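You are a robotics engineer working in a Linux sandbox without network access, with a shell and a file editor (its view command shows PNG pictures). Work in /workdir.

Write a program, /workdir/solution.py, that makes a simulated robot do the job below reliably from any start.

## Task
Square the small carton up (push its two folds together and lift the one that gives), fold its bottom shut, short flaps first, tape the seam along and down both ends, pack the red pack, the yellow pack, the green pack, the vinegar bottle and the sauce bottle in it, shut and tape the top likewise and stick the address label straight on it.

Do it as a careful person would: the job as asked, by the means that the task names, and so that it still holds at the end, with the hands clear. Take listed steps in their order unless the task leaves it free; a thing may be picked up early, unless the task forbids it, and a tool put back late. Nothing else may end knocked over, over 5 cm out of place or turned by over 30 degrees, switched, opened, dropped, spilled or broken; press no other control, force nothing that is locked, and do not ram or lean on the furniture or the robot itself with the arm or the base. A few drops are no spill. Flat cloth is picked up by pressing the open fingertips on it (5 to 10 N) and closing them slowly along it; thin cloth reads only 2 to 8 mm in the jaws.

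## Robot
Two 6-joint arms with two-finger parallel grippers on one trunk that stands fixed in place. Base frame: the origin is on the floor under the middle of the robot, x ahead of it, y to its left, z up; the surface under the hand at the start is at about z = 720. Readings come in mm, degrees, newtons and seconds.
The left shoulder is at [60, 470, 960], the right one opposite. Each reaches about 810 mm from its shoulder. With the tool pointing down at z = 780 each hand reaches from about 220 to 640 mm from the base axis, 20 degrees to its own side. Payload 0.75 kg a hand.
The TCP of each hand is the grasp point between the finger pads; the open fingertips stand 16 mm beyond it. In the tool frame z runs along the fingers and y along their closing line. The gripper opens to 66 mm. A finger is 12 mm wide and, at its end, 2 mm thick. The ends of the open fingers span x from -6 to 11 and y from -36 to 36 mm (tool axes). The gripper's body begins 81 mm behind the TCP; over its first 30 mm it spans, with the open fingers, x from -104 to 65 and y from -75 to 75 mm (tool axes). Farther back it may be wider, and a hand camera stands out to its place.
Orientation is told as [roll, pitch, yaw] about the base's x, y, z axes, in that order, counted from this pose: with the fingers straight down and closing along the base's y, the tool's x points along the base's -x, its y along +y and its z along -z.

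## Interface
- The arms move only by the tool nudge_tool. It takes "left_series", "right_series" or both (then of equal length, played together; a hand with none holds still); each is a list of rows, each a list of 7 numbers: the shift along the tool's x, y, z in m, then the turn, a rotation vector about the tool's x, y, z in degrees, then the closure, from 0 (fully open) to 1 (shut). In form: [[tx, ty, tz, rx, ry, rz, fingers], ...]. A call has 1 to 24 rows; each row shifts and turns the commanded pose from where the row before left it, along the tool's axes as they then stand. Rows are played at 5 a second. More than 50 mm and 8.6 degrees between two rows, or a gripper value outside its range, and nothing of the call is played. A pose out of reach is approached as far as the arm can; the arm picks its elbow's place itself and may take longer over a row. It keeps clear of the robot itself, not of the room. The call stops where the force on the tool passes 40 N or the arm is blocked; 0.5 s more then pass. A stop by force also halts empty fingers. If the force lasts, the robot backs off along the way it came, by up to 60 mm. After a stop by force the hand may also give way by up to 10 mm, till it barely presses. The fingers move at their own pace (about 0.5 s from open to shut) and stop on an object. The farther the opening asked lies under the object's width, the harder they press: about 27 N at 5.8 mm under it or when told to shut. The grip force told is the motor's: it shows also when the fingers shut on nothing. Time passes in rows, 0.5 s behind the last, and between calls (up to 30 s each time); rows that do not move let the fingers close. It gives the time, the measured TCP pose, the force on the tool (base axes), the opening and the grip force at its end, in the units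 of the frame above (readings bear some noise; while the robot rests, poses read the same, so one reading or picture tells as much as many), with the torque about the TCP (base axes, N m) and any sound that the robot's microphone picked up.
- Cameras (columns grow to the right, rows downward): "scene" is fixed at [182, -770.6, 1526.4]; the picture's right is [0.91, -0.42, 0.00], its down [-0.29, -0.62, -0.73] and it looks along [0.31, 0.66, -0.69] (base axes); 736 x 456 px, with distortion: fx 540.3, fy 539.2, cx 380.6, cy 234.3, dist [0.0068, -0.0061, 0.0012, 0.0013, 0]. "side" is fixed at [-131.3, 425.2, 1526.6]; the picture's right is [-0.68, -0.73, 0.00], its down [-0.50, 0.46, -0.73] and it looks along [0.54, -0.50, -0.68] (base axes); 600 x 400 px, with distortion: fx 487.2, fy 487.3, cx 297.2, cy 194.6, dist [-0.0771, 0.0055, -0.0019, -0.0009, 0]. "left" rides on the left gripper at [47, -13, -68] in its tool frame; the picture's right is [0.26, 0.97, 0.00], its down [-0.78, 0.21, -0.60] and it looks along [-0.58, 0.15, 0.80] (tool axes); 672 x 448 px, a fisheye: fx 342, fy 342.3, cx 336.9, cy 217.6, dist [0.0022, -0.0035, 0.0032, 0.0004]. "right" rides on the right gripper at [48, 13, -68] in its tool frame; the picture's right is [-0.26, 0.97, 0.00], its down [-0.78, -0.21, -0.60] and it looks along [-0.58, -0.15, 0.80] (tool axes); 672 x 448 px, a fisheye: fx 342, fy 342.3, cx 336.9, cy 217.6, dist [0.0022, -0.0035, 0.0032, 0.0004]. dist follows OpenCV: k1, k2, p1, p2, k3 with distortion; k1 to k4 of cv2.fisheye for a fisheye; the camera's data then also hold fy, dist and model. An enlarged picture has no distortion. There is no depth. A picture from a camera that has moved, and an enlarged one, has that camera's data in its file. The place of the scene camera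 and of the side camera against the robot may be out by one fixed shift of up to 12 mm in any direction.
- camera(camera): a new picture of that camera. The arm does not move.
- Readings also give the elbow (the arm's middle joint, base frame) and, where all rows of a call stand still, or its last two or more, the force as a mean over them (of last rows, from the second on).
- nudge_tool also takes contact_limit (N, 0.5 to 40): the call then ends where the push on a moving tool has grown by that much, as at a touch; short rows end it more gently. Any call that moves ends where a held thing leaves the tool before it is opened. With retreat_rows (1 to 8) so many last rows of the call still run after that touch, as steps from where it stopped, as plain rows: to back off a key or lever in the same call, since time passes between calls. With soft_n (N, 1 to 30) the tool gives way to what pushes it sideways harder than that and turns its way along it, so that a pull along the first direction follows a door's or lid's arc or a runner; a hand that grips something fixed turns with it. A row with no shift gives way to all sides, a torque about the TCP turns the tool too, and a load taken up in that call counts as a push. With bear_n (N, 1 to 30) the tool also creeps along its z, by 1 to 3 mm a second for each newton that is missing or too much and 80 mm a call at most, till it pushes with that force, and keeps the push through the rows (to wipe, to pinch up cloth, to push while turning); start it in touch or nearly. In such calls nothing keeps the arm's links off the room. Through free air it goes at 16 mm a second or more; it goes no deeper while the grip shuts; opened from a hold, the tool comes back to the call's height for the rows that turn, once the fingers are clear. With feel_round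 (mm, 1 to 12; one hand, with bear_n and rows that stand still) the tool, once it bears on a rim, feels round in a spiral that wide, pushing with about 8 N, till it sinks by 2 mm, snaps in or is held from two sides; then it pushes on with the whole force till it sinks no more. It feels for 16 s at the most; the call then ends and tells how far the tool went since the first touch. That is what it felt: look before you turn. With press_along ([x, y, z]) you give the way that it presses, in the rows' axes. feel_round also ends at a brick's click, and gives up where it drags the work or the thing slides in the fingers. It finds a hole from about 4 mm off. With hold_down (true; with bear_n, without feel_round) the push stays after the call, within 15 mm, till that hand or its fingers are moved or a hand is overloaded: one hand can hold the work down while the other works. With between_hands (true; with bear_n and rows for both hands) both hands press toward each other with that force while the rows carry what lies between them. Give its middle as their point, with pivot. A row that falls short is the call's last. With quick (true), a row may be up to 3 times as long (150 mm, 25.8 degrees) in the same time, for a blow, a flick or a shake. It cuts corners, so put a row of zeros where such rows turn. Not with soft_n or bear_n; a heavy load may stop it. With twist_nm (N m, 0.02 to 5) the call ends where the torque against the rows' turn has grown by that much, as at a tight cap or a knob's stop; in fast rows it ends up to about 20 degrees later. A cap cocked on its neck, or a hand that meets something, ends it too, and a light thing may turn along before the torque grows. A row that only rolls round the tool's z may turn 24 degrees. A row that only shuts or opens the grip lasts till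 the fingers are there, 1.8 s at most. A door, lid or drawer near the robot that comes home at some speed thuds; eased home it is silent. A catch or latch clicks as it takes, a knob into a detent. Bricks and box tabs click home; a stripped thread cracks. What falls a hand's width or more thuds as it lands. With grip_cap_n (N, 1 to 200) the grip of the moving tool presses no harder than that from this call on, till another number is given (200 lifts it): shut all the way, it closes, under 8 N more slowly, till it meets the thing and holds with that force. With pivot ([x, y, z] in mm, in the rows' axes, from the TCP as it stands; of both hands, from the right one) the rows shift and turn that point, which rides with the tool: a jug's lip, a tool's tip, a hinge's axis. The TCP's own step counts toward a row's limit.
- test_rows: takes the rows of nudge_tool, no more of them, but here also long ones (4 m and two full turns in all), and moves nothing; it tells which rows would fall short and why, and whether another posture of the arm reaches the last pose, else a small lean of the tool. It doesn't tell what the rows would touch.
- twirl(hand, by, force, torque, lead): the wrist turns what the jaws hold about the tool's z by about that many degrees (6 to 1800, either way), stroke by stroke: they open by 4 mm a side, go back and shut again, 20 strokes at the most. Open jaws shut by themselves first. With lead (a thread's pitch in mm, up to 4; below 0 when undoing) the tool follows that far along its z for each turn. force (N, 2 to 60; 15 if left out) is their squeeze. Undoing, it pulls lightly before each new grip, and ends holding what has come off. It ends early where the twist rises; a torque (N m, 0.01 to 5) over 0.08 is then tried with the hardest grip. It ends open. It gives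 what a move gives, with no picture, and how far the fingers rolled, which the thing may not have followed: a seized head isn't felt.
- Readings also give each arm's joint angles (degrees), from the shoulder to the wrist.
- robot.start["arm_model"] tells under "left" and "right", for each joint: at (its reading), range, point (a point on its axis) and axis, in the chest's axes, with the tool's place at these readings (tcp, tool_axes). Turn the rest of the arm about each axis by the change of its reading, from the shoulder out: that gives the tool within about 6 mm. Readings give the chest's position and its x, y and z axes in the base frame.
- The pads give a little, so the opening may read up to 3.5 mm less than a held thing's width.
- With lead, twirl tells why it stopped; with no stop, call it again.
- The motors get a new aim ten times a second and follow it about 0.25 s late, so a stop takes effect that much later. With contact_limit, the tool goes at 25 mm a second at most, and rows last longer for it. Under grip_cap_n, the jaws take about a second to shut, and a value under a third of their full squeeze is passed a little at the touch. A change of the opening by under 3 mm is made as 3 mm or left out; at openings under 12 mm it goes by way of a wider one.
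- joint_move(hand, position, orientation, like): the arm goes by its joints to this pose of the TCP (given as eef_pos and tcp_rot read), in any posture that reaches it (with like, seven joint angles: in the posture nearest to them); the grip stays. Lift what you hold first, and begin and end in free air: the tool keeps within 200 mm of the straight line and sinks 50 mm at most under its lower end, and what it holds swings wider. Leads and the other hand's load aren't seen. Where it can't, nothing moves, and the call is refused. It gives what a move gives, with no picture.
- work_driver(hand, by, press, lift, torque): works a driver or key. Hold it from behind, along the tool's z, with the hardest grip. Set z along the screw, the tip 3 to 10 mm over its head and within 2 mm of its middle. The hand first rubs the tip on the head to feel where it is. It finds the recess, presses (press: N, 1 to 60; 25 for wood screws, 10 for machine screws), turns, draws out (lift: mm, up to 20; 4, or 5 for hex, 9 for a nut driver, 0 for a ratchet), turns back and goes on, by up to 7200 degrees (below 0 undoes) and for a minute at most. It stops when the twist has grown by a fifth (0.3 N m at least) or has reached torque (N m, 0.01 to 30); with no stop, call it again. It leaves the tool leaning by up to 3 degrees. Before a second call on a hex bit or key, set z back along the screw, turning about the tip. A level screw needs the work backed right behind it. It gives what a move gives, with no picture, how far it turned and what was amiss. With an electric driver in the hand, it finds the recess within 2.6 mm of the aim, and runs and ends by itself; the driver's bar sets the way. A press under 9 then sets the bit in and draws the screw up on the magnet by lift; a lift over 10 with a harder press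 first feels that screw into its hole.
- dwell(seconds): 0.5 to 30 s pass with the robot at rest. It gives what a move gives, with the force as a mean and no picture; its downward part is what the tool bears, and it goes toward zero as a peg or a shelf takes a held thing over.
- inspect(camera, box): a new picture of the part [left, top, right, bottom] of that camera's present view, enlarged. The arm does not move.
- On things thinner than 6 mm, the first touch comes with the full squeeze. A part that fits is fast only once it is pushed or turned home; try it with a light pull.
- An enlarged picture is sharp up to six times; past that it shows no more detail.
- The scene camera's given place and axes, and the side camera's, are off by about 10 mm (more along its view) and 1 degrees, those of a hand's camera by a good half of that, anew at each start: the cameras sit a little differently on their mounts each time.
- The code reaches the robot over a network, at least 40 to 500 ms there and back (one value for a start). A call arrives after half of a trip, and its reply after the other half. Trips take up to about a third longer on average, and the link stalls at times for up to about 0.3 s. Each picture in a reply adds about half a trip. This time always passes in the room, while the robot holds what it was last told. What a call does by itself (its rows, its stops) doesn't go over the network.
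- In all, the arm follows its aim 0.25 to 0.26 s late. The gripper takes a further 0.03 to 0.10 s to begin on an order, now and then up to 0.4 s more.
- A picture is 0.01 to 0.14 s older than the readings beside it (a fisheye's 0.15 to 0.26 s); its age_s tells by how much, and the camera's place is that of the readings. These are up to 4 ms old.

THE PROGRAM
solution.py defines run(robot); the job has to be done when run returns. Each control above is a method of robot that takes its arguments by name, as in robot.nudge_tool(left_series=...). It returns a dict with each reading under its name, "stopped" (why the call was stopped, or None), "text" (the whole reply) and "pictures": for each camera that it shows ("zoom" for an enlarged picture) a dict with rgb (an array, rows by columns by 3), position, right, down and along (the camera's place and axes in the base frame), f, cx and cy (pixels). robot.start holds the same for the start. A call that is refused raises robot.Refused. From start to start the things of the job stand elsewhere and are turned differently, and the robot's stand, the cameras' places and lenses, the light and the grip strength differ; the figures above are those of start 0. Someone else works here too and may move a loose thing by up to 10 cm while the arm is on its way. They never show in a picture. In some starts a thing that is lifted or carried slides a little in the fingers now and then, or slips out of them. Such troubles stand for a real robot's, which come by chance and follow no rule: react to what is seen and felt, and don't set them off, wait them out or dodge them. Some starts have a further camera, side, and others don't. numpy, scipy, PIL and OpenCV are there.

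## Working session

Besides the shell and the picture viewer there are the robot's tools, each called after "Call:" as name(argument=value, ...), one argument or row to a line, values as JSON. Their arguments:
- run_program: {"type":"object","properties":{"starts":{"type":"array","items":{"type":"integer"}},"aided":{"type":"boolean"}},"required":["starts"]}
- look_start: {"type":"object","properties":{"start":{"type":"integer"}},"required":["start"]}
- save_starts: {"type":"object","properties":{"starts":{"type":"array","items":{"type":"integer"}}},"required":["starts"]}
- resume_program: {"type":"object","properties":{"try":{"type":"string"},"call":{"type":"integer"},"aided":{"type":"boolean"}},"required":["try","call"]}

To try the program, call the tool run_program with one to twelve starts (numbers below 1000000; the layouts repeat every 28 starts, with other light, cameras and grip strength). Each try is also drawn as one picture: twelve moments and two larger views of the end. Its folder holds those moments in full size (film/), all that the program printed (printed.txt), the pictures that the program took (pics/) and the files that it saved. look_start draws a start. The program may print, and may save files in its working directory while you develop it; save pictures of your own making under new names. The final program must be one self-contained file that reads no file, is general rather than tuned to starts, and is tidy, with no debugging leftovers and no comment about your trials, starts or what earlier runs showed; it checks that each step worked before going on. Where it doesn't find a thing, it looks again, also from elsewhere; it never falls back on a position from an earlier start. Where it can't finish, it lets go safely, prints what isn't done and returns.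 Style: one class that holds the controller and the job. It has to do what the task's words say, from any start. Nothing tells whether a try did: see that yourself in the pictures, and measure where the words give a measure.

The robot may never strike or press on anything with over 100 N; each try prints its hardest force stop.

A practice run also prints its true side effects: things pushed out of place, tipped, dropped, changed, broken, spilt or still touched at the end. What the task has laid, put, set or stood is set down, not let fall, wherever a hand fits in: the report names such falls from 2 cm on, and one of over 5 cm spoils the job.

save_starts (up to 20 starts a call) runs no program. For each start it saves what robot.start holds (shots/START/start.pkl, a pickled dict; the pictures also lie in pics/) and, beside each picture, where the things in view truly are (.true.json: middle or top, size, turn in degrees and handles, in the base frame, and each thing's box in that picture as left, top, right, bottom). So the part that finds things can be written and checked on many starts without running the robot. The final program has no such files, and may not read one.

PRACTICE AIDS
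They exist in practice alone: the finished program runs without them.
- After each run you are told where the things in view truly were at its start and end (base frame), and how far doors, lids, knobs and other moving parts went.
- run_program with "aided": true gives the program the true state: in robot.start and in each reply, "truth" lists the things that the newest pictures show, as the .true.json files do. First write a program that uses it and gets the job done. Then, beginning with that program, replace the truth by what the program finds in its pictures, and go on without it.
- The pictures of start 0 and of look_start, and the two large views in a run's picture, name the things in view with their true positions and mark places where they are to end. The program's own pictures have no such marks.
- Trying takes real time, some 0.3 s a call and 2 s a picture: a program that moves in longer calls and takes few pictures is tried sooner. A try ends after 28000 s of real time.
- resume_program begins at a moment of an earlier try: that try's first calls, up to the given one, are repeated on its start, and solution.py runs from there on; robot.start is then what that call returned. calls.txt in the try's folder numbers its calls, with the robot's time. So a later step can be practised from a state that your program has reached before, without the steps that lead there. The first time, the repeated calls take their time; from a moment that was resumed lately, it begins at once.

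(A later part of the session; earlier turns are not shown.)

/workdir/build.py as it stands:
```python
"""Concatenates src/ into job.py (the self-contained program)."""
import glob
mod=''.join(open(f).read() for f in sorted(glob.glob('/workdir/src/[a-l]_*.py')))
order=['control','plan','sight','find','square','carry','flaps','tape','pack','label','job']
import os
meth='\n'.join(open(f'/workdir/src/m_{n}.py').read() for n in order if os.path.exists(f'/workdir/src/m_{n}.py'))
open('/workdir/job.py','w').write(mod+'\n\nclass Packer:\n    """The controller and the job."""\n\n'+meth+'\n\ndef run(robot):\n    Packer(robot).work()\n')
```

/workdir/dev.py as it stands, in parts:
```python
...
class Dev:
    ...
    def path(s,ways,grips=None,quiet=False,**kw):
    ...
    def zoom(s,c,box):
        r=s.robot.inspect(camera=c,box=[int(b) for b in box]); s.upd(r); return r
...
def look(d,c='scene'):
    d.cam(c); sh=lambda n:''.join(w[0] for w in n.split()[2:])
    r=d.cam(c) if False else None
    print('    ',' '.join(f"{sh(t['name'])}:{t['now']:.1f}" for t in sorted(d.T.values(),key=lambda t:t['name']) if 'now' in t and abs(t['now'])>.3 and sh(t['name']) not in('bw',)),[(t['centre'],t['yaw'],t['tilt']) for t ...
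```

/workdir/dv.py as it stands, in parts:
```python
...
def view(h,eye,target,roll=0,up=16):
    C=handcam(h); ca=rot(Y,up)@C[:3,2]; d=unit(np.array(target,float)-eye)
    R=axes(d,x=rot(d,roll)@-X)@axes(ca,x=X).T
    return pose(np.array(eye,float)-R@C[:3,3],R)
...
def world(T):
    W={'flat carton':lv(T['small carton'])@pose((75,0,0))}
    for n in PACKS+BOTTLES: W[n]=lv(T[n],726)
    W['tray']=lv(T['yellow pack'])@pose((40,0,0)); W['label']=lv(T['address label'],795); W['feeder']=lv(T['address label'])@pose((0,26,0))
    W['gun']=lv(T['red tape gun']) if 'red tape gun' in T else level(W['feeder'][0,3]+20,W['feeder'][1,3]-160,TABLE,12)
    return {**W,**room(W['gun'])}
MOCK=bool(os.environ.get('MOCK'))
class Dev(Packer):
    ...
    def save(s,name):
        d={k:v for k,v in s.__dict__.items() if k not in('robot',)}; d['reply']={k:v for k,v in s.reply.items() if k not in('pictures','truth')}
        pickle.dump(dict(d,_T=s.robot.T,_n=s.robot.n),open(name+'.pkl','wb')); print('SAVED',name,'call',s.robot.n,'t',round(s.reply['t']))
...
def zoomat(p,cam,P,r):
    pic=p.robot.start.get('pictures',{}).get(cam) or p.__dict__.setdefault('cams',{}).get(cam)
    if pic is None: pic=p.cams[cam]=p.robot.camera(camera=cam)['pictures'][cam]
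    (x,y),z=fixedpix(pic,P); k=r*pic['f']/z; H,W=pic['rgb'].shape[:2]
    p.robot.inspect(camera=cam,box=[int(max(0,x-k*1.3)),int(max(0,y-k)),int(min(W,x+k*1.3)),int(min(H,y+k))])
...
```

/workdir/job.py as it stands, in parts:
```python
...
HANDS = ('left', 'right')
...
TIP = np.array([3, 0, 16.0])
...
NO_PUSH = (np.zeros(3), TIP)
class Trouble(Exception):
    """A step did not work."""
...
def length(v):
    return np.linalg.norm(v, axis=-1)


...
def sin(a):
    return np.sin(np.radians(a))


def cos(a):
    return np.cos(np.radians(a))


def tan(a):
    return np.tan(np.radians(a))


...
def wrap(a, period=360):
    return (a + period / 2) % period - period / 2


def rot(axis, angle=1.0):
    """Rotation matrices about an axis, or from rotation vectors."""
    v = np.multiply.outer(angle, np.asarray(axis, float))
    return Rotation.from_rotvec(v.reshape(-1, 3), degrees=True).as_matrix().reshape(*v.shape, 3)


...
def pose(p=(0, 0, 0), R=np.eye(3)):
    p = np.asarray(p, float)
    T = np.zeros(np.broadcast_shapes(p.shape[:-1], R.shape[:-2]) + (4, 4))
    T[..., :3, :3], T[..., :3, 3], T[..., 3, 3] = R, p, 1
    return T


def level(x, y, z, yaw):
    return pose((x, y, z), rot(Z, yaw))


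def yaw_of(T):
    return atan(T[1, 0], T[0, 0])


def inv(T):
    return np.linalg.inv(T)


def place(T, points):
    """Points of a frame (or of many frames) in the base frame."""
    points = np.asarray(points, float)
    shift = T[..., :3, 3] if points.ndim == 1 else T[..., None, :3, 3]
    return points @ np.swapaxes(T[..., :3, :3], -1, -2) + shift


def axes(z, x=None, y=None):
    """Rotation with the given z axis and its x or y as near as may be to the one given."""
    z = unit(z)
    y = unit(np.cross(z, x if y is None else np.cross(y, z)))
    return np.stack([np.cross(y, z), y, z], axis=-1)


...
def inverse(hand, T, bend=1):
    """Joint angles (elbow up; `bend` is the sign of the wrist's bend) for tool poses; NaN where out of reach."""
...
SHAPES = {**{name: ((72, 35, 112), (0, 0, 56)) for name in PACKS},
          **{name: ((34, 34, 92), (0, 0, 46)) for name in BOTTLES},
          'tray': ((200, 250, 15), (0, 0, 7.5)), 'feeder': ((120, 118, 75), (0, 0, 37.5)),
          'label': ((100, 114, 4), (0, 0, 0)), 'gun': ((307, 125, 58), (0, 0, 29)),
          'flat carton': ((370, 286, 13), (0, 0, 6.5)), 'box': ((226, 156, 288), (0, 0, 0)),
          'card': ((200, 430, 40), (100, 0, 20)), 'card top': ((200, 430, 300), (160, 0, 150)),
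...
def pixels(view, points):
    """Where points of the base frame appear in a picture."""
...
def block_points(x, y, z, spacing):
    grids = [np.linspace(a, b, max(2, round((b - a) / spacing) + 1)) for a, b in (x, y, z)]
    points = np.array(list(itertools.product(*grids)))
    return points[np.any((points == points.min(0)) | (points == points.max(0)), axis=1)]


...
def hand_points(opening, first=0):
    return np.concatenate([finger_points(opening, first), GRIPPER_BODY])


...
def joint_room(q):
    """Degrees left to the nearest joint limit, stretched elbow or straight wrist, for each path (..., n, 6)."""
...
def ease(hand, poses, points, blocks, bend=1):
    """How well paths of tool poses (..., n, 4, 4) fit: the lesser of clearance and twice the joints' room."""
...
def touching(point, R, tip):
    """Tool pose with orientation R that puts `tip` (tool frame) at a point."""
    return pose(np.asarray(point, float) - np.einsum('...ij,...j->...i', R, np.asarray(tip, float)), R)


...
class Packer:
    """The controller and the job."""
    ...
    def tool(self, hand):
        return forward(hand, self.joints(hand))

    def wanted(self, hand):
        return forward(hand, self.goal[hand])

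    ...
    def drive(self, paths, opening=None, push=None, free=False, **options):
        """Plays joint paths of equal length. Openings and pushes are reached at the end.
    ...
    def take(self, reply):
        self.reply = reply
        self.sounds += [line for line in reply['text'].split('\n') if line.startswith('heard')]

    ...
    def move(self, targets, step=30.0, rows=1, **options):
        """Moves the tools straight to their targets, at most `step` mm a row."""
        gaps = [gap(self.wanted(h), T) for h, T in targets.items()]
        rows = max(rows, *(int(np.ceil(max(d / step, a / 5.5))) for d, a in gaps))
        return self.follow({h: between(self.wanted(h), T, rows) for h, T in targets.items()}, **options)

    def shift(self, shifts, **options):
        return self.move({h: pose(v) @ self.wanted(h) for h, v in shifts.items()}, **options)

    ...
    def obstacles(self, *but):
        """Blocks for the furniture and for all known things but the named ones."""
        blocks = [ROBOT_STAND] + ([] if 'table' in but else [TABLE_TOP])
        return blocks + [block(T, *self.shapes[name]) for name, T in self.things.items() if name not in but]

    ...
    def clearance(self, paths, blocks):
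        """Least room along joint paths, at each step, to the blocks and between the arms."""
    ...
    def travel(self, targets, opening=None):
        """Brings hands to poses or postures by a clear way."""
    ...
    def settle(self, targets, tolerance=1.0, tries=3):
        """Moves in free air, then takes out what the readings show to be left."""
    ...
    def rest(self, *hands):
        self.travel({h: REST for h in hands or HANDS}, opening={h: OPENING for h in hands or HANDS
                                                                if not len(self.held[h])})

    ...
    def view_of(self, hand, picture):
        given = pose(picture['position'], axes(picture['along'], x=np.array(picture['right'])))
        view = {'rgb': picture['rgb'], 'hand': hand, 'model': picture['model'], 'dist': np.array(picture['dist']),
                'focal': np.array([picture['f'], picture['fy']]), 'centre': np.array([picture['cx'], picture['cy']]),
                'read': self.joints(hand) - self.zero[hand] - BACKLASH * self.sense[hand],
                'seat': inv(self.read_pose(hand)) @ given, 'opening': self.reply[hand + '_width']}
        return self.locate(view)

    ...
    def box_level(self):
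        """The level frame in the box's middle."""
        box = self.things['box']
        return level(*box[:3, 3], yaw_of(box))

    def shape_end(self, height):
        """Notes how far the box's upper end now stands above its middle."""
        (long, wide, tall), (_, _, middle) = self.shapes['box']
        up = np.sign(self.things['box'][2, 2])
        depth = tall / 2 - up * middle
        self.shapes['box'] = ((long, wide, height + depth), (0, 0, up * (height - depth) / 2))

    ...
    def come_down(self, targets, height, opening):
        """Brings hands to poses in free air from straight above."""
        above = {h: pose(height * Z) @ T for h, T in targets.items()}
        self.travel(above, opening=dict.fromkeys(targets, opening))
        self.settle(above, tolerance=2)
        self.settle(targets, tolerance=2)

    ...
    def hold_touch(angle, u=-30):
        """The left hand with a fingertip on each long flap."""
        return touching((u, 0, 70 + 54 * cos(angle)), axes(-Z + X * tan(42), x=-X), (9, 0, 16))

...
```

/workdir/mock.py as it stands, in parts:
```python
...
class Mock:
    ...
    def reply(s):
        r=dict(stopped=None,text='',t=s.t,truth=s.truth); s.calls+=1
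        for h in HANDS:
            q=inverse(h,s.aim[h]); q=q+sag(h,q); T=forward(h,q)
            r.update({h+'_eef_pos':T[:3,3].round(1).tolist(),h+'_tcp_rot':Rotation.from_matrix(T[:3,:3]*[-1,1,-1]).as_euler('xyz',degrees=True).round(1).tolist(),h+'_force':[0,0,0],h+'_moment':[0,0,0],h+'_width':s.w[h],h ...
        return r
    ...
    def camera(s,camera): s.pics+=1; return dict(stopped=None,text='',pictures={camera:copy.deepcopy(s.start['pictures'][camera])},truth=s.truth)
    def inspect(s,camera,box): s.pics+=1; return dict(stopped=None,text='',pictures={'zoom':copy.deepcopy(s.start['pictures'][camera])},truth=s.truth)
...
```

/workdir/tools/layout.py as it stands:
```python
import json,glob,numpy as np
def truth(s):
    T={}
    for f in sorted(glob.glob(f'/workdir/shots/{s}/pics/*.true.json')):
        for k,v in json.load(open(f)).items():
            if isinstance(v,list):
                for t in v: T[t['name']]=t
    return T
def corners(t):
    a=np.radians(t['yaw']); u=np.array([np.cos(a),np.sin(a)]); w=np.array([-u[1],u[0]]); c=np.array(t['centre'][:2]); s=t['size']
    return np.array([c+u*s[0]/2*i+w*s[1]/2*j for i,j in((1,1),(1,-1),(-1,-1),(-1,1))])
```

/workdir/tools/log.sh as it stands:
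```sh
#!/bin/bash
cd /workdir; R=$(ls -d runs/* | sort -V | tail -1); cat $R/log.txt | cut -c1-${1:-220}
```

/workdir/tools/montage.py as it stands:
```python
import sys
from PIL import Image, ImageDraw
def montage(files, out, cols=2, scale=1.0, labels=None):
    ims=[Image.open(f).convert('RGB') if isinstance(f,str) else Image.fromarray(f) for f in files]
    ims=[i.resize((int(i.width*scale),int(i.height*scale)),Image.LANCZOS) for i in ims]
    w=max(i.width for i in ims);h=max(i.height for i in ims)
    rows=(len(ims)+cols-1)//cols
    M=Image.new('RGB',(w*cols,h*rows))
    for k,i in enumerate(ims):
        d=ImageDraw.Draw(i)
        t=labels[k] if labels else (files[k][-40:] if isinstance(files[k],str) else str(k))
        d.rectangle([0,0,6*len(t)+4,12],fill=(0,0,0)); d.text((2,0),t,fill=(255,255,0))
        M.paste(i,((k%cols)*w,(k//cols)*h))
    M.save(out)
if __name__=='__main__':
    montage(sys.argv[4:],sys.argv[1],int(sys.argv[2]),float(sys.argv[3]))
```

View /workdir/view/m.png

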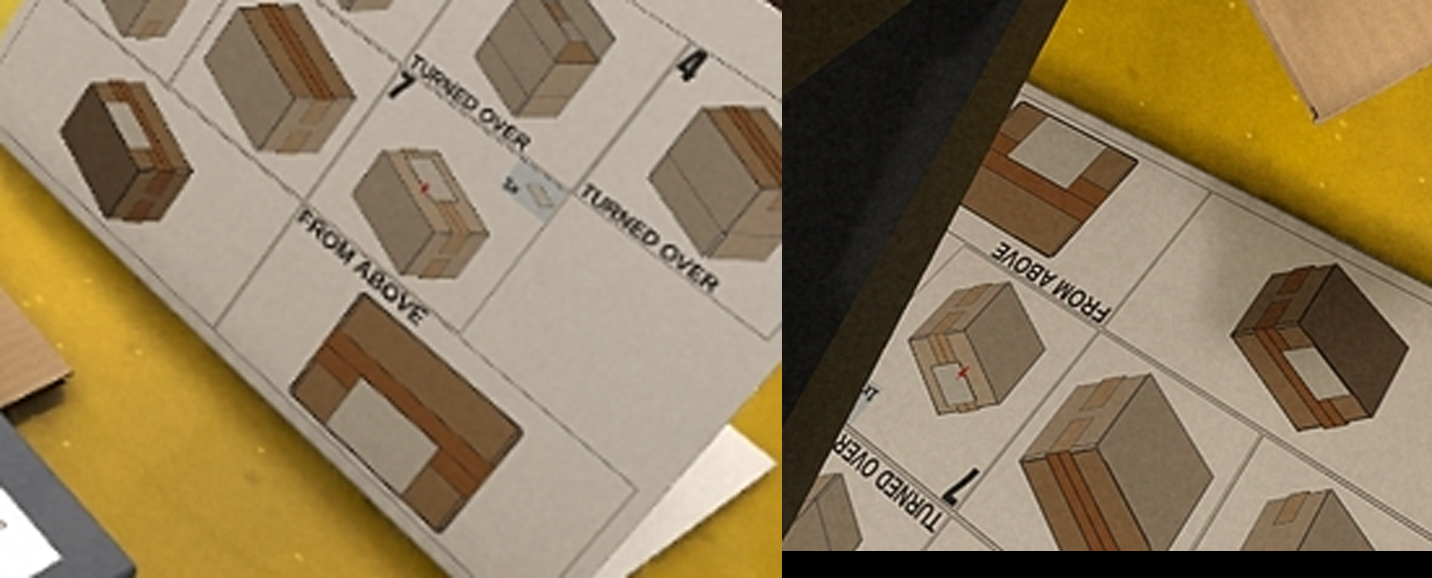

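```bash
cd /workdir; cat > src/m_label.py <<'EOF'
    # ------------------------------------------------------------------ the label

    @staticmethod
    def label_pinch(pitch, slant, side):
        """Tool pose, in the label's frame, that pinches its free end, bent up by the pitch."""
        R = rot(X, -pitch) @ rot(Z, slant) @ axes(Y, x=side * X)
        return touching((0, -42, 0), R, TIP)
EOF
python3 build.py; cat > /tmp/t15.py <<'EOF'
import sys,time; sys.path.insert(0,'/workdir'); sys.path.insert(0,'/workdir/tools')
from dv import *
import layout,plans
p=Packer.__new__(Packer)
for k in (13,25,5,4,8,20,9,17,16,6,0):
    p.shapes=dict(SHAPES); p.things=world(layout.truth(k)); del p.things['flat carton']
    p.things['box']=level(355,-115 if k!=25 else -85,790,-39); p.shape_end(70); L=p.things['label']; o=[]
    for pitch in (25,35,45,55):
      for slant in (0,-25,25,-45,45):
        r=[]
        for side in (1,-1):
          for bend in (1,-1):
            T=L@p.label_pinch(pitch,slant,side); path=np.array([T@pose(-35*Z),T,pose(100*Z)@T])
            r.append(float(ease('right',path,hand_points(32,18),p.obstacles('label'),bend)))
        o.append(f'{max(r):3.0f}{"abcd"[np.argmax(r)]}')
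      o.append('|')
    print(k,L[:2,3].round(),*o)
EOF
python3 /tmp/t15.py
```

```text
13 [ 442. -327.]  29a  16c  24a -15c   9a |  28c  11c  22c -20c  11a |  26a   5c  21c -21c  14a |  17a  -1d  19b -20d  14b |
25 [ 440. -271.]  25c -17c  23b -44c  11a |  19c -16c  22d -45c  17a |  16c -16c   5d -40c  16a |  15d -20d -14c -39d  14b |
5 [ 337. -377.] -45a -47c -34c -36a  -4c |  -2a -29c -22c -31c  -5c |  -2d -18a  -8c -19a  -1c | -42a  -3d   8c  -8c  11b |
4 [ 433. -372.]  23d  16c  20c   4c  -7a |  25d  22a  22a  17c  -3a | -12c  21a  21c  16c   9a | -148c  19a  19b  14d  14b |
8 [ 387. -463.]  -2a   6a   0c  12c   0a |  -0a   9a   3c  17a  17a |   4a  18a  13b  16a  16a | -77a  19a  19b  14a  14b |
20 [ 385. -375.]  -4c   0a   4c   0c   5a |  -2c   2a   5c  17c  15a |  15d  13c  15c  16c  16a |  19a  19d  19b  14d  14b |
9 [ 457. -312.]  29c  -3c  24b -29c   8a |  28c  -8c  22a -30c   9a |  25d -13c  21c -32c  12a |  15a  -8d  19b -35d  14b |
17 [ 452. -312.]   7c -28c  21a -63c  15a |   4c -27c  22a -51c  17a |   4c -27c   7d -49c  16a |  14a -26d -83c -47d  14b |
16 [ 601. -319.]  19c -24c  24b -33c  10a |  26c   3c  22a -21a  17a |  23a   6d  16c  -4d  16b |  20a  14d  19b   6c  14b |
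6 [ 558. -375.]  29c  16c  24a -33c  11a |  28c  20c  22a -18a  17a |  17a  21d  21c  -4d  16b |   8a  19d  19b   8d  14b |
0 [ 460. -409.]  29d  24a  24a  19c   6a |  26b  22c  22a  17c   8a |  -7a  21a  21c  16d  11a | -105a  19a  19b  14d  14b |
```

```bash
cd /workdir; cat >> dv.py <<'EOF'
def _look(p,h,eye,at,r):
    for roll in (0,30,-30,60,-60,90,-90,130,-130):
        T=view(h,eye,at,roll); q=inverse(h,T)
        if joint_room(q[None])>6 and p.clearance({h:q[None]},p.obstacles())[0]>10: break
    else: print('no view',h,eye); return
    p.travel({h:T}); return _zoom(p,h,at,r)
def _zoom(p,h,at,r):
    v=p.view_of(h,p.robot.camera(camera=h)['pictures'][h]); u=pixels(v,at); k=r*342/length(v['pose'][:3,3]-at)
    if not MOCK: p.robot.inspect(camera=h,box=[int(max(0,u[0]-k)),int(max(0,u[1]-k)),int(min(672,u[0]+k)),int(min(448,u[1]+k))])
    return v
Dev.look=_look; Dev.zoom=_zoom
def _lab(p,tag,F,hands=('right',)):
    t={t['name']:t for t in p.robot.last.get('truth',[])}.get('address label')
    print(tag,*([place(inv(F),t['centre']),'yaw',round(wrap(t['yaw']-yaw_of(F))),'tilt',t['tilt'],t['size'],t['foot_top_z']] if t else []),*[f"{h[0]} e{F[:3,:3].T@(p.tool(h)-p.wanted(h))[:3,3]} F{(F[:3,:3].T@p.reply[h+'_force']).round().astype(int)} w{p.reply[h+'_width']}" for h in hands],*p.sounds); p.sounds=[]
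Dev.lab=_lab
EOF
cat > solution.py <<'EOF'
import sys; sys.path.insert(0,'/workdir')
from dv import *
@guard
def run(robot):
    p=Dev(robot,'/workdir/runs/089_start13/s9.pkl')
    if MOCK: p.robot.r.aim=dict(p.aim)
    L=p.things.pop('label'); B=p.box_level(); h='right'; G=place(L,(0,-42,0))
    def see(tag,at=None,r=90):
        at=place(p.tool(h),(0,0,50)) if at is None else at
        zoomat(p,'scene',at,r); p.zoom('left',at,r); p.lab(tag,L)
    p.look('left',place(B,(-70,20,260)),G,90)
    T=L@p.label_pinch(35,0,-1)
    p.travel({h:pose(20*Z)@T@pose(-45*Z)},opening={h:32}); p.settle({h:T@pose(-30*Z)}); p.zoom(h,G,60)
    p.settle({h:T}); see('around',G,60); p.zoom(h,G,60)
    p.drive({h:[p.goal[h]]*5},opening={h:0}); see('shut',G,60); p.zoom(h,G,60)
    p.save('l1')
    for d in ((0,-5,15),(0,-10,25),(0,-15,30),(0,-10,40)):
        p.shift({h:L[:3,:3]@d},step=5); see(d)
    p.zoom(h,place(p.tool(h),(0,0,50)),90)
    p.save('l2')
EOF
python3 mock.py 13 | tail -5 | cut -c1-220
```

```text
(0, -10, 25) [0. 0. 0.] yaw 0 tilt 0 [76.0, 114.0, 0.0] [794.0, 796.0] r e[ 0.3 -2.3  0.5] F[0 0 0] w0.0
(0, -15, 30) [0. 0. 0.] yaw 0 tilt 0 [76.0, 114.0, 0.0] [794.0, 796.0] r e[ 0.3 -2.3  0. ] F[0 0 0] w0.0
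(0, -10, 40) [0. 0. 0.] yaw 0 tilt 0 [76.0, 114.0, 0.0] [794.0, 796.0] r e[-3.7  2.1  4.8] F[0 0 0] w0.0
SAVED l2 call 816 t 28
start 13 calls 16 pics 17 t 28
```

Call:
resume_program(
  try="089_start13",
  call=783,
  aided=true,
)

```text
start 13: the program ran to its end; ended at 1147 s after 41 calls; force stops 0; side effects: post label is still touched; picture: runs/091_start13/film.png
truly, at the start (base frame, mm): small carton middle [396.0, 50.0, 722.0], turned -91.0 degrees; red pack middle [400.0, 326.0, 782.0], turned 91.0 degrees; small carton inside top [334.0, 52.0, 798.0], turned -91.0 degrees; yellow pack middle [325.0, 320.0, 782.0], turned 94.0 degrees; green pack middle [250.0, 314.0, 782.0], turned 97.0 degrees; vinegar bottle middle [363.0, 418.0, 772.0], turned 94.0 degrees; sauce bottle middle [273.0, 411.0, 772.0], turned 94.0 degrees; address label middle [442.0, -327.0, 795.0], turned -86.0 degrees; small carton front bottom flap middle [289.0, 53.0, 722.0], turned to 0.0 degrees (shut 90.0, open 0.0); small carton left bottom flap middle [294.0, 88.0, 728.0], turned to 0.0 degrees (shut 90.0, open 0.0); small carton back bottom flap middle [286.0, -97.0, 731.0], turned to 0.0 degrees (shut 90.0, open 0.0); small carton left wall middle [396.0, 85.0, 728.0], turned to 2.0 degrees (shut 90.0, open 0.0); small carton back wall middle [392.0, -100.0, 731.0], turned to 178.0 degrees (shut 90.0, open 0.0); small carton right bottom flap middle [289.0, -132.0, 724.0], turned to -0.0 degrees (shut 90.0, open 0.0); sampler tray middle [322.0, 360.0, 727.0], turned 94.0 degrees; small carton right wall middle [391.0, -135.0, 724.0], turned to 2.0 degrees (shut 90.0, open 0.0)
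truly, at the end (base frame, mm): small carton middle [408.0, -52.0, 790.0], turned -38.0 degrees; address label middle [387.0, -328.0, 882.0], turned -86.0 degrees; small carton front top flap middle [385.0, -83.0, 858.0], turned to 90.3 degrees (shut 90.0, open 0.0); small carton back top flap middle [340.0, -146.0, 858.0], turned to 90.2 degrees (shut 90.0, open 0.0); small carton left top flap middle [305.0, -68.0, 854.0], turned to 90.0 degrees (shut 90.0, open 0.0); small carton right top flap middle [420.0, -160.0, 854.0], turned to 90.0 degrees (shut 90.0, open 0.0); label feeder middle [468.0, -325.0, 757.0], turned -86.0 degrees; small carton back wall middle [317.0, -176.0, 790.0], turned to 91.7 degrees (shut 90.0, open 0.0); small carton right wall middle [451.0, -183.0, 790.0], turned to 88.3 degrees (shut 90.0, open 0.0); small carton left wall middle [275.0, -45.0, 790.0], turned to 88.3 degrees (shut 90.0, open 0.0); small carton back bottom flap middle [340.0, -146.0, 722.0], turned to 90.0 degrees (shut 90.0, open 0.0); red tape gun middle [503.0, -478.0, 749.0], turned 10.0 degrees; carton leaflet middle [744.0, -219.0, 853.0], turned -84.0 degrees
truly, parts that move: small carton front bottom flap turns from 90 (shut) to 0 (open) degrees: 0 at the start, 0 to 90 on the way, 90 at the end; small carton left bottom flap turns from 90 (shut) to 0 (open) degrees: 0 at the start, 0 to 0 on the way, 0 at the end; small carton back bottom flap turns from 90 (shut) to 0 (open) degrees: 0 at the start, 0 to 90 on the way, 90 at the end; small carton left wall turns from 90 (shut) to 0 (open) degrees: 2 at the start, 2 to 88.3 on the way, 88.3 at the end; small carton back wall turns from 90 (shut) to 0 (open) degrees: 178 at the start, 91.7 to 178 on the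 way, 91.7 at the end; small carton right bottom flap turns from 90 (shut) to 0 (open) degrees: -0 at the start, -0 to 89.7 on the way, 89.7 at the end; small carton right wall turns from 90 (shut) to 0 (open) degrees: 2 at the start, 2 to 88.3 on the way, 88.3 at the end; small carton back top flap turns from 90 (shut) to 0 (open) degrees: 90.2 at the start, 90.2 to 90.2 on the way, 90.2 at the end
```

```bash
cd /workdir; tools/log.sh 200; python3 tools/montage.py view/m.png 6 0.36 $(ls runs/091_start13/pics/*zoom.png)
```

```text
around [0. 0. 0.] yaw 0 tilt 0 [76.0, 114.0, 0.0] [794.0, 796.0] r e[ 0.1 -0.4  0.9] F[-1  1 -4] w31.7 heard: snap
shut [ 0.1  2.  11. ] yaw 0 tilt 0 [76.0, 114.0, 0.0] [795.0, 816.0] r e[0.3 3.  7.2] F[ 1 -3  6] w0.0
SAVED l1 call 806 t 1137
(0, -5, 15) [ 2.6 -5.2 14. ] yaw -1 tilt 9 [76.0, 114.0, 0.0] [795.0, 823.0] r e[ 3.   0.5 -0.3] F[-1  2 -4] w0.0
(0, -10, 25) [ -0.5 -21.   27. ] yaw 0 tilt 28 [76.0, 114.0, 0.0] [795.0, 848.0] r e[ 1.  -0.5 -0.1] F[-1  2 -3] w0.0
(0, -15, 30) [  1.8 -46.2  44. ] yaw 0 tilt 47 [76.0, 114.0, 0.0] [800.0, 879.0] r e[ 2.2 -1.8  0.3] F[-2  2 -3] w0.0
(0, -10, 40) [ -2.8 -54.9  87. ] yaw 0 tilt 46 [76.0, 114.0, 0.0] [843.0, 921.0] r e[-1.  -0.3  3.1] F[ 0  0 -3] w0.0
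SAVED l2 call 824 t 1147
```

View /workdir/view/m.png

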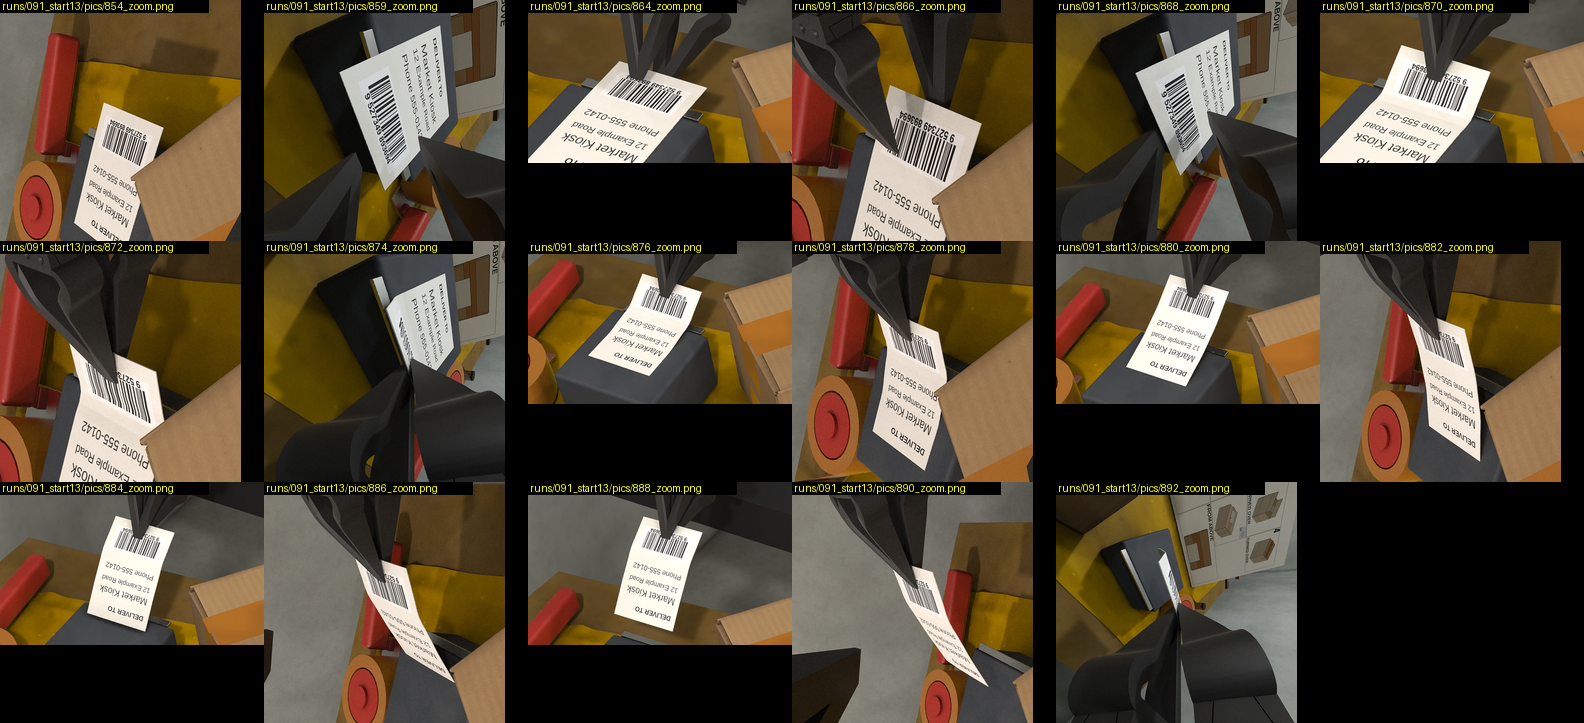

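```bash
cd /workdir; cat > src/m_label.py <<'EOF'
    # ------------------------------------------------------------------ the label

    @staticmethod
    def label_pinch(pitch, slant, side):
        """Tool pose, in the label's frame, that pinches its free end and bends it up by the pitch."""
        return pose((0, -19, 0), rot(X, -pitch)) @ touching((0, -23, 0), rot(Z, slant) @ axes(Y, x=side * X), TIP)

    def plan_label(self):
        """The tool's ways for peeling the label off and for rolling it onto the box, and its place there."""
        box, blocks, best = self.box_level(), self.obstacles('label'), (-np.inf,)
        label, points = self.things['label'], hand_points(32, 18)
        peel = pose([(0, 0, -9), (0, 0, 0), (0, -6, 16), (0, -18, 42), (0, -30, 70), (0, -36, 100)])
        roll = pose([(0, 76 - 76 * cos(a), 76 * sin(a) + 1.5 + 30 * (a > 50)) for a in (51, 50, 40, 30, 20, 10, 0)])
        for slant, side in itertools.product((0, -20, 20, -40, 40, -60, 60), (1, -1)):
            takes = [(label @ peel @ self.label_pinch(pitch, slant, side), bend, abs(pitch - 30) / 6)
                     for pitch in (25, 35, 45, 55, 65) for bend in (1, -1)]
            takes = [(np.concatenate([[way[0] @ pose(-35 * Z)], way]), *rest) for way, *rest in takes]
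            places = [box @ pose((0, w, 70), rot(Z, yaw)) for w in (33, -33) for yaw in (90, -90)]
            lays = [(np.concatenate([way, [way[-1] @ pose(-35 * Z)]]), bend, abs(pitch - 32) / 3, at)
                    for at in places for pitch in (34, 42) for bend in (1, -1)
                    for way in [at @ roll @ self.label_pinch(pitch, slant, side)]]
            chosen = [max(((min(ease('right', way, points, blocks, bend), most) - most - cost, way, bend, *rest)
                           for way, bend, cost, *rest in options), key=lambda option: option[0])
                      for options, most in ((takes, 18), (lays, 8))]
            score = chosen[0][0] + chosen[1][0] - abs(slant) / 10
            if score > best[0]:
                best = (score, chosen[0][1:], chosen[1][1:]); self.dbg=(slant,side,round(chosen[0][0]),round(chosen[1][0]))
        if best[0] < -32:
            raise Trouble('the label is out of reach')
        return best[1:]

    def stick_label(self):
        """Peels the label off, rolls it onto the box, and presses it down."""
        (take, bend), (lay, lay_bend, at) = self.plan_label()
        L=self.things['label']
        self.travel({'right': inverse('right', take[0], bend)}, opening={'right': 32})
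        self.settle({'right': take[0]})
        self.settle({'right': take[1]})
        self.move({'right': take[2]}, rows=3, opening={'right': [20, 8, 0]})
        self.move({'right': take[2]}, rows=3)
        self.lab('shut',L)
        for T in take[3:]:
            self.move({'right': T}, step=6)
        self.lab('off',L)
        del self.things['label']
        self.held['right'] = block_points((-60, 60), (-25, 25), (20, 115), 40)
        self.travel({'right': inverse('right', lay[0], lay_bend)})
        self.held['right'] = np.zeros((0, 3))
        self.settle({'right': lay[0]})
        self.settle({'right': lay[1]})
        self.see('hover',at)
        for T in lay[2:-1]:
            self.move({'right': T}, rows=3)
            self.see('lay',at)
        box = self.box_level()
        u, w, _ = place(inv(box) @ at, (0, 12, 0))
        hold = box @ pose(w * Y) @ self.hold_touch(90, u)
        self.come_down({'left': pose(8 * Z) @ hold}, 30, 40)
        self.move({'left': hold}, rows=4, push={'left': (-8 * Z, TIP)})
        self.see('held',at)
        self.drive({'right': [self.goal['right']] * 3}, opening={'right': 12})
        self.see('open',at)
        self.move({'right': lay[-1]}, step=5)
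        self.see('out',at)
        self.shift({'right': 60 * Z})
        self.shift({'left': 30 * Z}, step=8, push={'left': NO_PUSH})
        self.rest('left')
        self.see('free',at)
        dabs = [box @ touching((u, w, 70), axes(-Z + Y * tan(10), x=-X), TIP) for u in (0, -19, -38, -50, 19, 38, 50)]
        self.come_down({'right': pose(25 * Z) @ dabs[0]}, 30, 50)
        for T in dabs:
            self.move({'right': pose(25 * Z) @ T}, free=True)
            self.move({'right': T}, rows=4)
            self.move({'right': T}, rows=3, push={'right': (-10 * Z, TIP)})
            self.move({'right': pose(25 * Z) @ T}, rows=3, push={'right': NO_PUSH})
            self.lab('dab',at)
        self.see('done',at)
EOF
python3 build.py; cat > /tmp/t15.py <<'EOF'
import sys,time; sys.path.insert(0,'/workdir'); sys.path.insert(0,'/workdir/tools')
from dv import *
import layout,plans
p=Packer.__new__(Packer)
for k in (13,25,5,4,8,20,9,17,16,6,0):
    p.shapes=dict(SHAPES); p.things=world(layout.truth(k)); del p.things['flat carton']
    p.things['box']=level(355,-115 if k!=25 else -85,790,-39); p.shape_end(70); t=time.time()
    try: (a,b),(c,d,at)=p.plan_label(); print(k,p.dbg,b,d,(inv(p.box_level())@at)[:3,3],round(yaw_of(inv(p.box_level())@at)),round(time.time()-t))
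    except Trouble as e: print(k,e,p.dbg)
EOF
python3 /tmp/t15.py;cat > solution.py <<'EOF'
import sys; sys.path.insert(0,'/workdir')
from dv import *
@guard
def run(robot):
    p=Dev(robot,'/workdir/runs/089_start13/s9.pkl')
    if MOCK: p.robot.r.aim=dict(p.aim)
    def see(tag,at): zoomat(p,'scene',at[:3,3]+20*Z,85); p.lab(tag,at,HANDS)
    p.see=see
    p.stick_label(); p.rest(); B=p.box_level(); p.look('left',place(B,(-60,60,280)),place(B,(0,0,70)),130); p.look('left',place(B,(-90,190,130)),place(B,(0,33,70)),90)
EOF
python3 mock.py 13 | tail -2 | cut -c1-220
```

```text
13 (0, 1, -1, -3) 1 1 [-0. 33. 70.] 90 1
25 (0, -1, -1, -3) 1 1 [-0. 33. 70.] 90 1
5 (20, -1, -4, -4) 1 1 [-0. 33. 70.] -90 1
4 (0, 1, -1, -3) -1 1 [-0. 33. 70.] 90 1
8 (-20, 1, -2, -4) 1 1 [-0. 33. 70.] 90 1
20 (0, 1, -2, -3) 1 1 [-0. 33. 70.] 90 1
9 (0, 1, -1, -3) 1 1 [-0. 33. 70.] 90 1
17 (20, -1, -1, -4) 1 1 [-0. 33. 70.] -90 1
16 (0, -1, -1, -3) 1 1 [-0. 33. 70.] 90 1
6 (0, -1, -1, -3) 1 1 [-0. 33. 70.] 90 1
0 (0, 1, -1, -3) -1 1 [-0. 33. 70.] 90 1
done [-150.9 -198.7  -65. ] yaw -137 tilt 0 [76.0, 114.0, 0.0] [794.0, 796.0] l e[-0.4  3.9 -0.4] F[0 0 0] w66.0 r e[ 1.6 -0.7 12.4] F[0 0 0] w50.0
start 13 calls 87 pics 13 t 112
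```

Call:
resume_program(
  try="089_start13",
  call=783,
  aided=true,
)

```text
start 13: the program ran to its end; ended at 1226 s after 85 calls; force stops 0; side effects: none; picture: runs/092_start13/film.png
truly, at the start (base frame, mm): small carton middle [396.0, 50.0, 722.0], turned -91.0 degrees; red pack middle [400.0, 326.0, 782.0], turned 91.0 degrees; small carton inside top [334.0, 52.0, 798.0], turned -91.0 degrees; yellow pack middle [325.0, 320.0, 782.0], turned 94.0 degrees; green pack middle [250.0, 314.0, 782.0], turned 97.0 degrees; vinegar bottle middle [363.0, 418.0, 772.0], turned 94.0 degrees; sauce bottle middle [273.0, 411.0, 772.0], turned 94.0 degrees; address label middle [442.0, -327.0, 795.0], turned -86.0 degrees; small carton front bottom flap middle [289.0, 53.0, 722.0], turned to 0.0 degrees (shut 90.0, open 0.0); small carton left bottom flap middle [294.0, 88.0, 728.0], turned to 0.0 degrees (shut 90.0, open 0.0); small carton back bottom flap middle [286.0, -97.0, 731.0], turned to 0.0 degrees (shut 90.0, open 0.0); small carton left wall middle [396.0, 85.0, 728.0], turned to 2.0 degrees (shut 90.0, open 0.0); small carton back wall middle [392.0, -100.0, 731.0], turned to 178.0 degrees (shut 90.0, open 0.0); small carton right bottom flap middle [289.0, -132.0, 724.0], turned to -0.0 degrees (shut 90.0, open 0.0); sampler tray middle [322.0, 360.0, 727.0], turned 94.0 degrees; small carton right wall middle [391.0, -135.0, 724.0], turned to 2.0 degrees (shut 90.0, open 0.0)
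truly, at the end (base frame, mm): small carton middle [408.0, -53.0, 790.0], turned -38.0 degrees; address label middle [387.0, -89.0, 860.0], turned 50.0 degrees; small carton front top flap middle [385.0, -83.0, 858.0], turned to 90.2 degrees (shut 90.0, open 0.0); small carton left top flap middle [305.0, -68.0, 854.0], turned to 89.9 degrees (shut 90.0, open 0.0); small carton right top flap middle [420.0, -161.0, 854.0], turned to 89.9 degrees (shut 90.0, open 0.0); small carton back top flap middle [340.0, -146.0, 858.0], turned to 90.2 degrees (shut 90.0, open 0.0); small carton left wall middle [275.0, -45.0, 790.0], turned to 88.3 degrees (shut 90.0, open 0.0); small carton right wall middle [450.0, -184.0, 790.0], turned to 88.3 degrees (shut 90.0, open 0.0); small carton back wall middle [317.0, -176.0, 790.0], turned to 91.7 degrees (shut 90.0, open 0.0); small carton back bottom flap middle [340.0, -146.0, 722.0], turned to 90.0 degrees (shut 90.0, open 0.0); label feeder middle [468.0, -325.0, 757.0], turned -86.0 degrees; sampler tray middle [322.0, 360.0, 727.0], turned 94.0 degrees; carton leaflet middle [744.0, -219.0, 853.0], turned -84.0 degrees; red tape gun middle [503.0, -478.0, 749.0], turned 10.0 degrees
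truly, parts that move: small carton front bottom flap turns from 90 (shut) to 0 (open) degrees: 0 at the start, 0 to 90 on the way, 90 at the end; small carton left bottom flap turns from 90 (shut) to 0 (open) degrees: 0 at the start, 0 to 0 on the way, 0 at the end; small carton back bottom flap turns from 90 (shut) to 0 (open) degrees: 0 at the start, 0 to 90 on the way, 90 at the end; small carton left wall turns from 90 (shut) to 0 (open) degrees: 2 at the start, 2 to 88.3 on the way, 88.3 at the end; small carton back wall turns from 90 (shut) to 0 (open) degrees: 178 at the start, 91.7 to 178 on the way, 91.7 at the end; small carton right bottom flap turns from 90 (shut) to 0 (open) degrees: -0 at the start, -0 to 89.7 on the way, 89.7 at the end; small carton right wall turns from 90 (shut) to 0 (open) degrees: 2 at the start, 2 to 88.3 on the way, 88.3 at the end; small carton back top flap turns from 90 (shut) to 0 (open) degrees: 90.2 at the start, 90.1 to 90.2 on the way, 90.2 at the end
```

```bash
cd /workdir; tools/log.sh 200 | sed 's/\[76.0, 114.0, 0.0\]//'; python3 tools/montage.py view/m.png 5 0.45 $(ls runs/092_start13/pics/*zoom.png)
```

```text
shut [ 0.1  1.  10. ] yaw 0 tilt 7  [795.0, 816.0] r e[-0.2  0.7 -0.3] F[-1  3 -5] w0.0 heard: snap
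off [ -0.3 -47.1  88. ] yaw -1 tilt 38  [851.0, 916.0] r e[-0.6 -1.6 -0.1] F[-1  1 -3] w0.0
hover [-0.2 10.8 46. ] yaw 0 tilt 53  [862.0, 950.0] l e[ 0.3 -0.9 -4.6] F[0 0 0] w65.7 r e[-0.5  0.5 -0.3] F[-5  1  0] w0.0
lay [ 0.6  5.1 42. ] yaw 0 tilt 50  [859.0, 944.0] l e[ 0.3 -0.9 -4.6] F[0 1 0] w65.7 r e[0.4 1.1 2.7] F[-2  1  2] w0.0
lay [ 0.9  1.5 36. ] yaw 0 tilt 40  [859.0, 932.0] l e[ 0.3 -0.9 -4.6] F[1 0 0] w65.7 r e[0.1 0.1 1.5] F[-6  3  0] w0.0
lay [ 2.  -1.5 31. ] yaw 0 tilt 33  [859.0, 923.0] l e[ 0.3 -0.9 -4.6] F[0 1 0] w65.7 r e[ 1.4 -0.7  3.9] F[-1  0  0] w0.0
lay [ 0.1  0.8 23. ] yaw 0 tilt 23  [859.0, 906.0] l e[ 0.4 -0.8 -4.6] F[0 0 0] w65.7 r e[-0.2  1.8  0. ] F[1 0 1] w0.0
lay [-0.  -0.6 16. ] yaw 0 tilt 7  [860.0, 892.0] l e[ 0.3 -0.9 -4.6] F[0 0 0] w65.7 r e[-0.3 -0.1 -0. ] F[ 1 -1  2] w0.0
held [-0.2 -2.  15. ] yaw 0 tilt 7  [860.0, 891.0] l e[ 1.8  1.4 -4. ] F[-1  2  9] w39.6 r e[-0.8 -0.4 -1.9] F[0 0 1] w0.0
open [-0.3 -3.4 12. ] yaw -1 tilt 6  [860.0, 885.0] l e[ 1.6  1.4 -4.1] F[ 0  0 10] w39.6 r e[-1.   0.4 -2.3] F[1 1 1] w11.9
out [ 0. -7.  3.] yaw -1 tilt 6  [860.0, 866.0] l e[ 1.6  1.4 -4.2] F[ 0  2 11] w39.6 r e[-0.9 -0.3 -0.3] F[-5  3  0] w11.9
free [-0.6 -6.2  0. ] yaw -1 tilt 0  [860.0, 860.0] l e[-0.7  0.8  0.9] F[ 1 -4  2] w65.7 r e[-1.6 -1.2  2.1] F[ 1 -1 -2] w11.9
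dab [-0.6 -6.2  0. ] yaw -1 tilt 0  [860.0, 860.0] r e[-1.6  0.6 -1.1] F[ 1  0 -3] w50.2
dab [-0.6 -6.2  0. ] yaw -1 tilt 0  [860.0, 860.0] r e[-0.2 -0.9  0.4] F[ 2  0 -1] w50.2
dab [-0.6 -6.2  0. ] yaw -1 tilt 0  [860.0, 860.0] r e[ 0.3  1.  -1.3] F[ 1  0 -3] w50.2
dab [-0.6 -6.2  0. ] yaw -1 tilt 0  [860.0, 860.0] r e[-0.8  0.6 -3.2] F[ 1  0 -3] w50.2
dab [-0.6 -6.2  0. ] yaw -1 tilt 0  [860.0, 860.0] r e[ 2.7 -0.1 -1.8] F[ 0  0 -3] w50.2
dab [-0.6 -6.2  0. ] yaw -1 tilt 0  [860.0, 860.0] r e[-0.2 -0.8 -2.1] F[ 0  1 -3] w50.2
dab [-0.6 -6.2  0. ] yaw -1 tilt 0  [860.0, 860.0] r e[ 1.4 -0.4 -2.5] F[ 0  0 -2] w50.2
done [-0.6 -6.2  0. ] yaw -1 tilt 0  [860.0, 860.0] l e[-1.4  4.1  0.7] F[0 0 0] w65.7 r e[ 1.4 -0.4 -2.5] F[ 0  0 -2] w50.2
```

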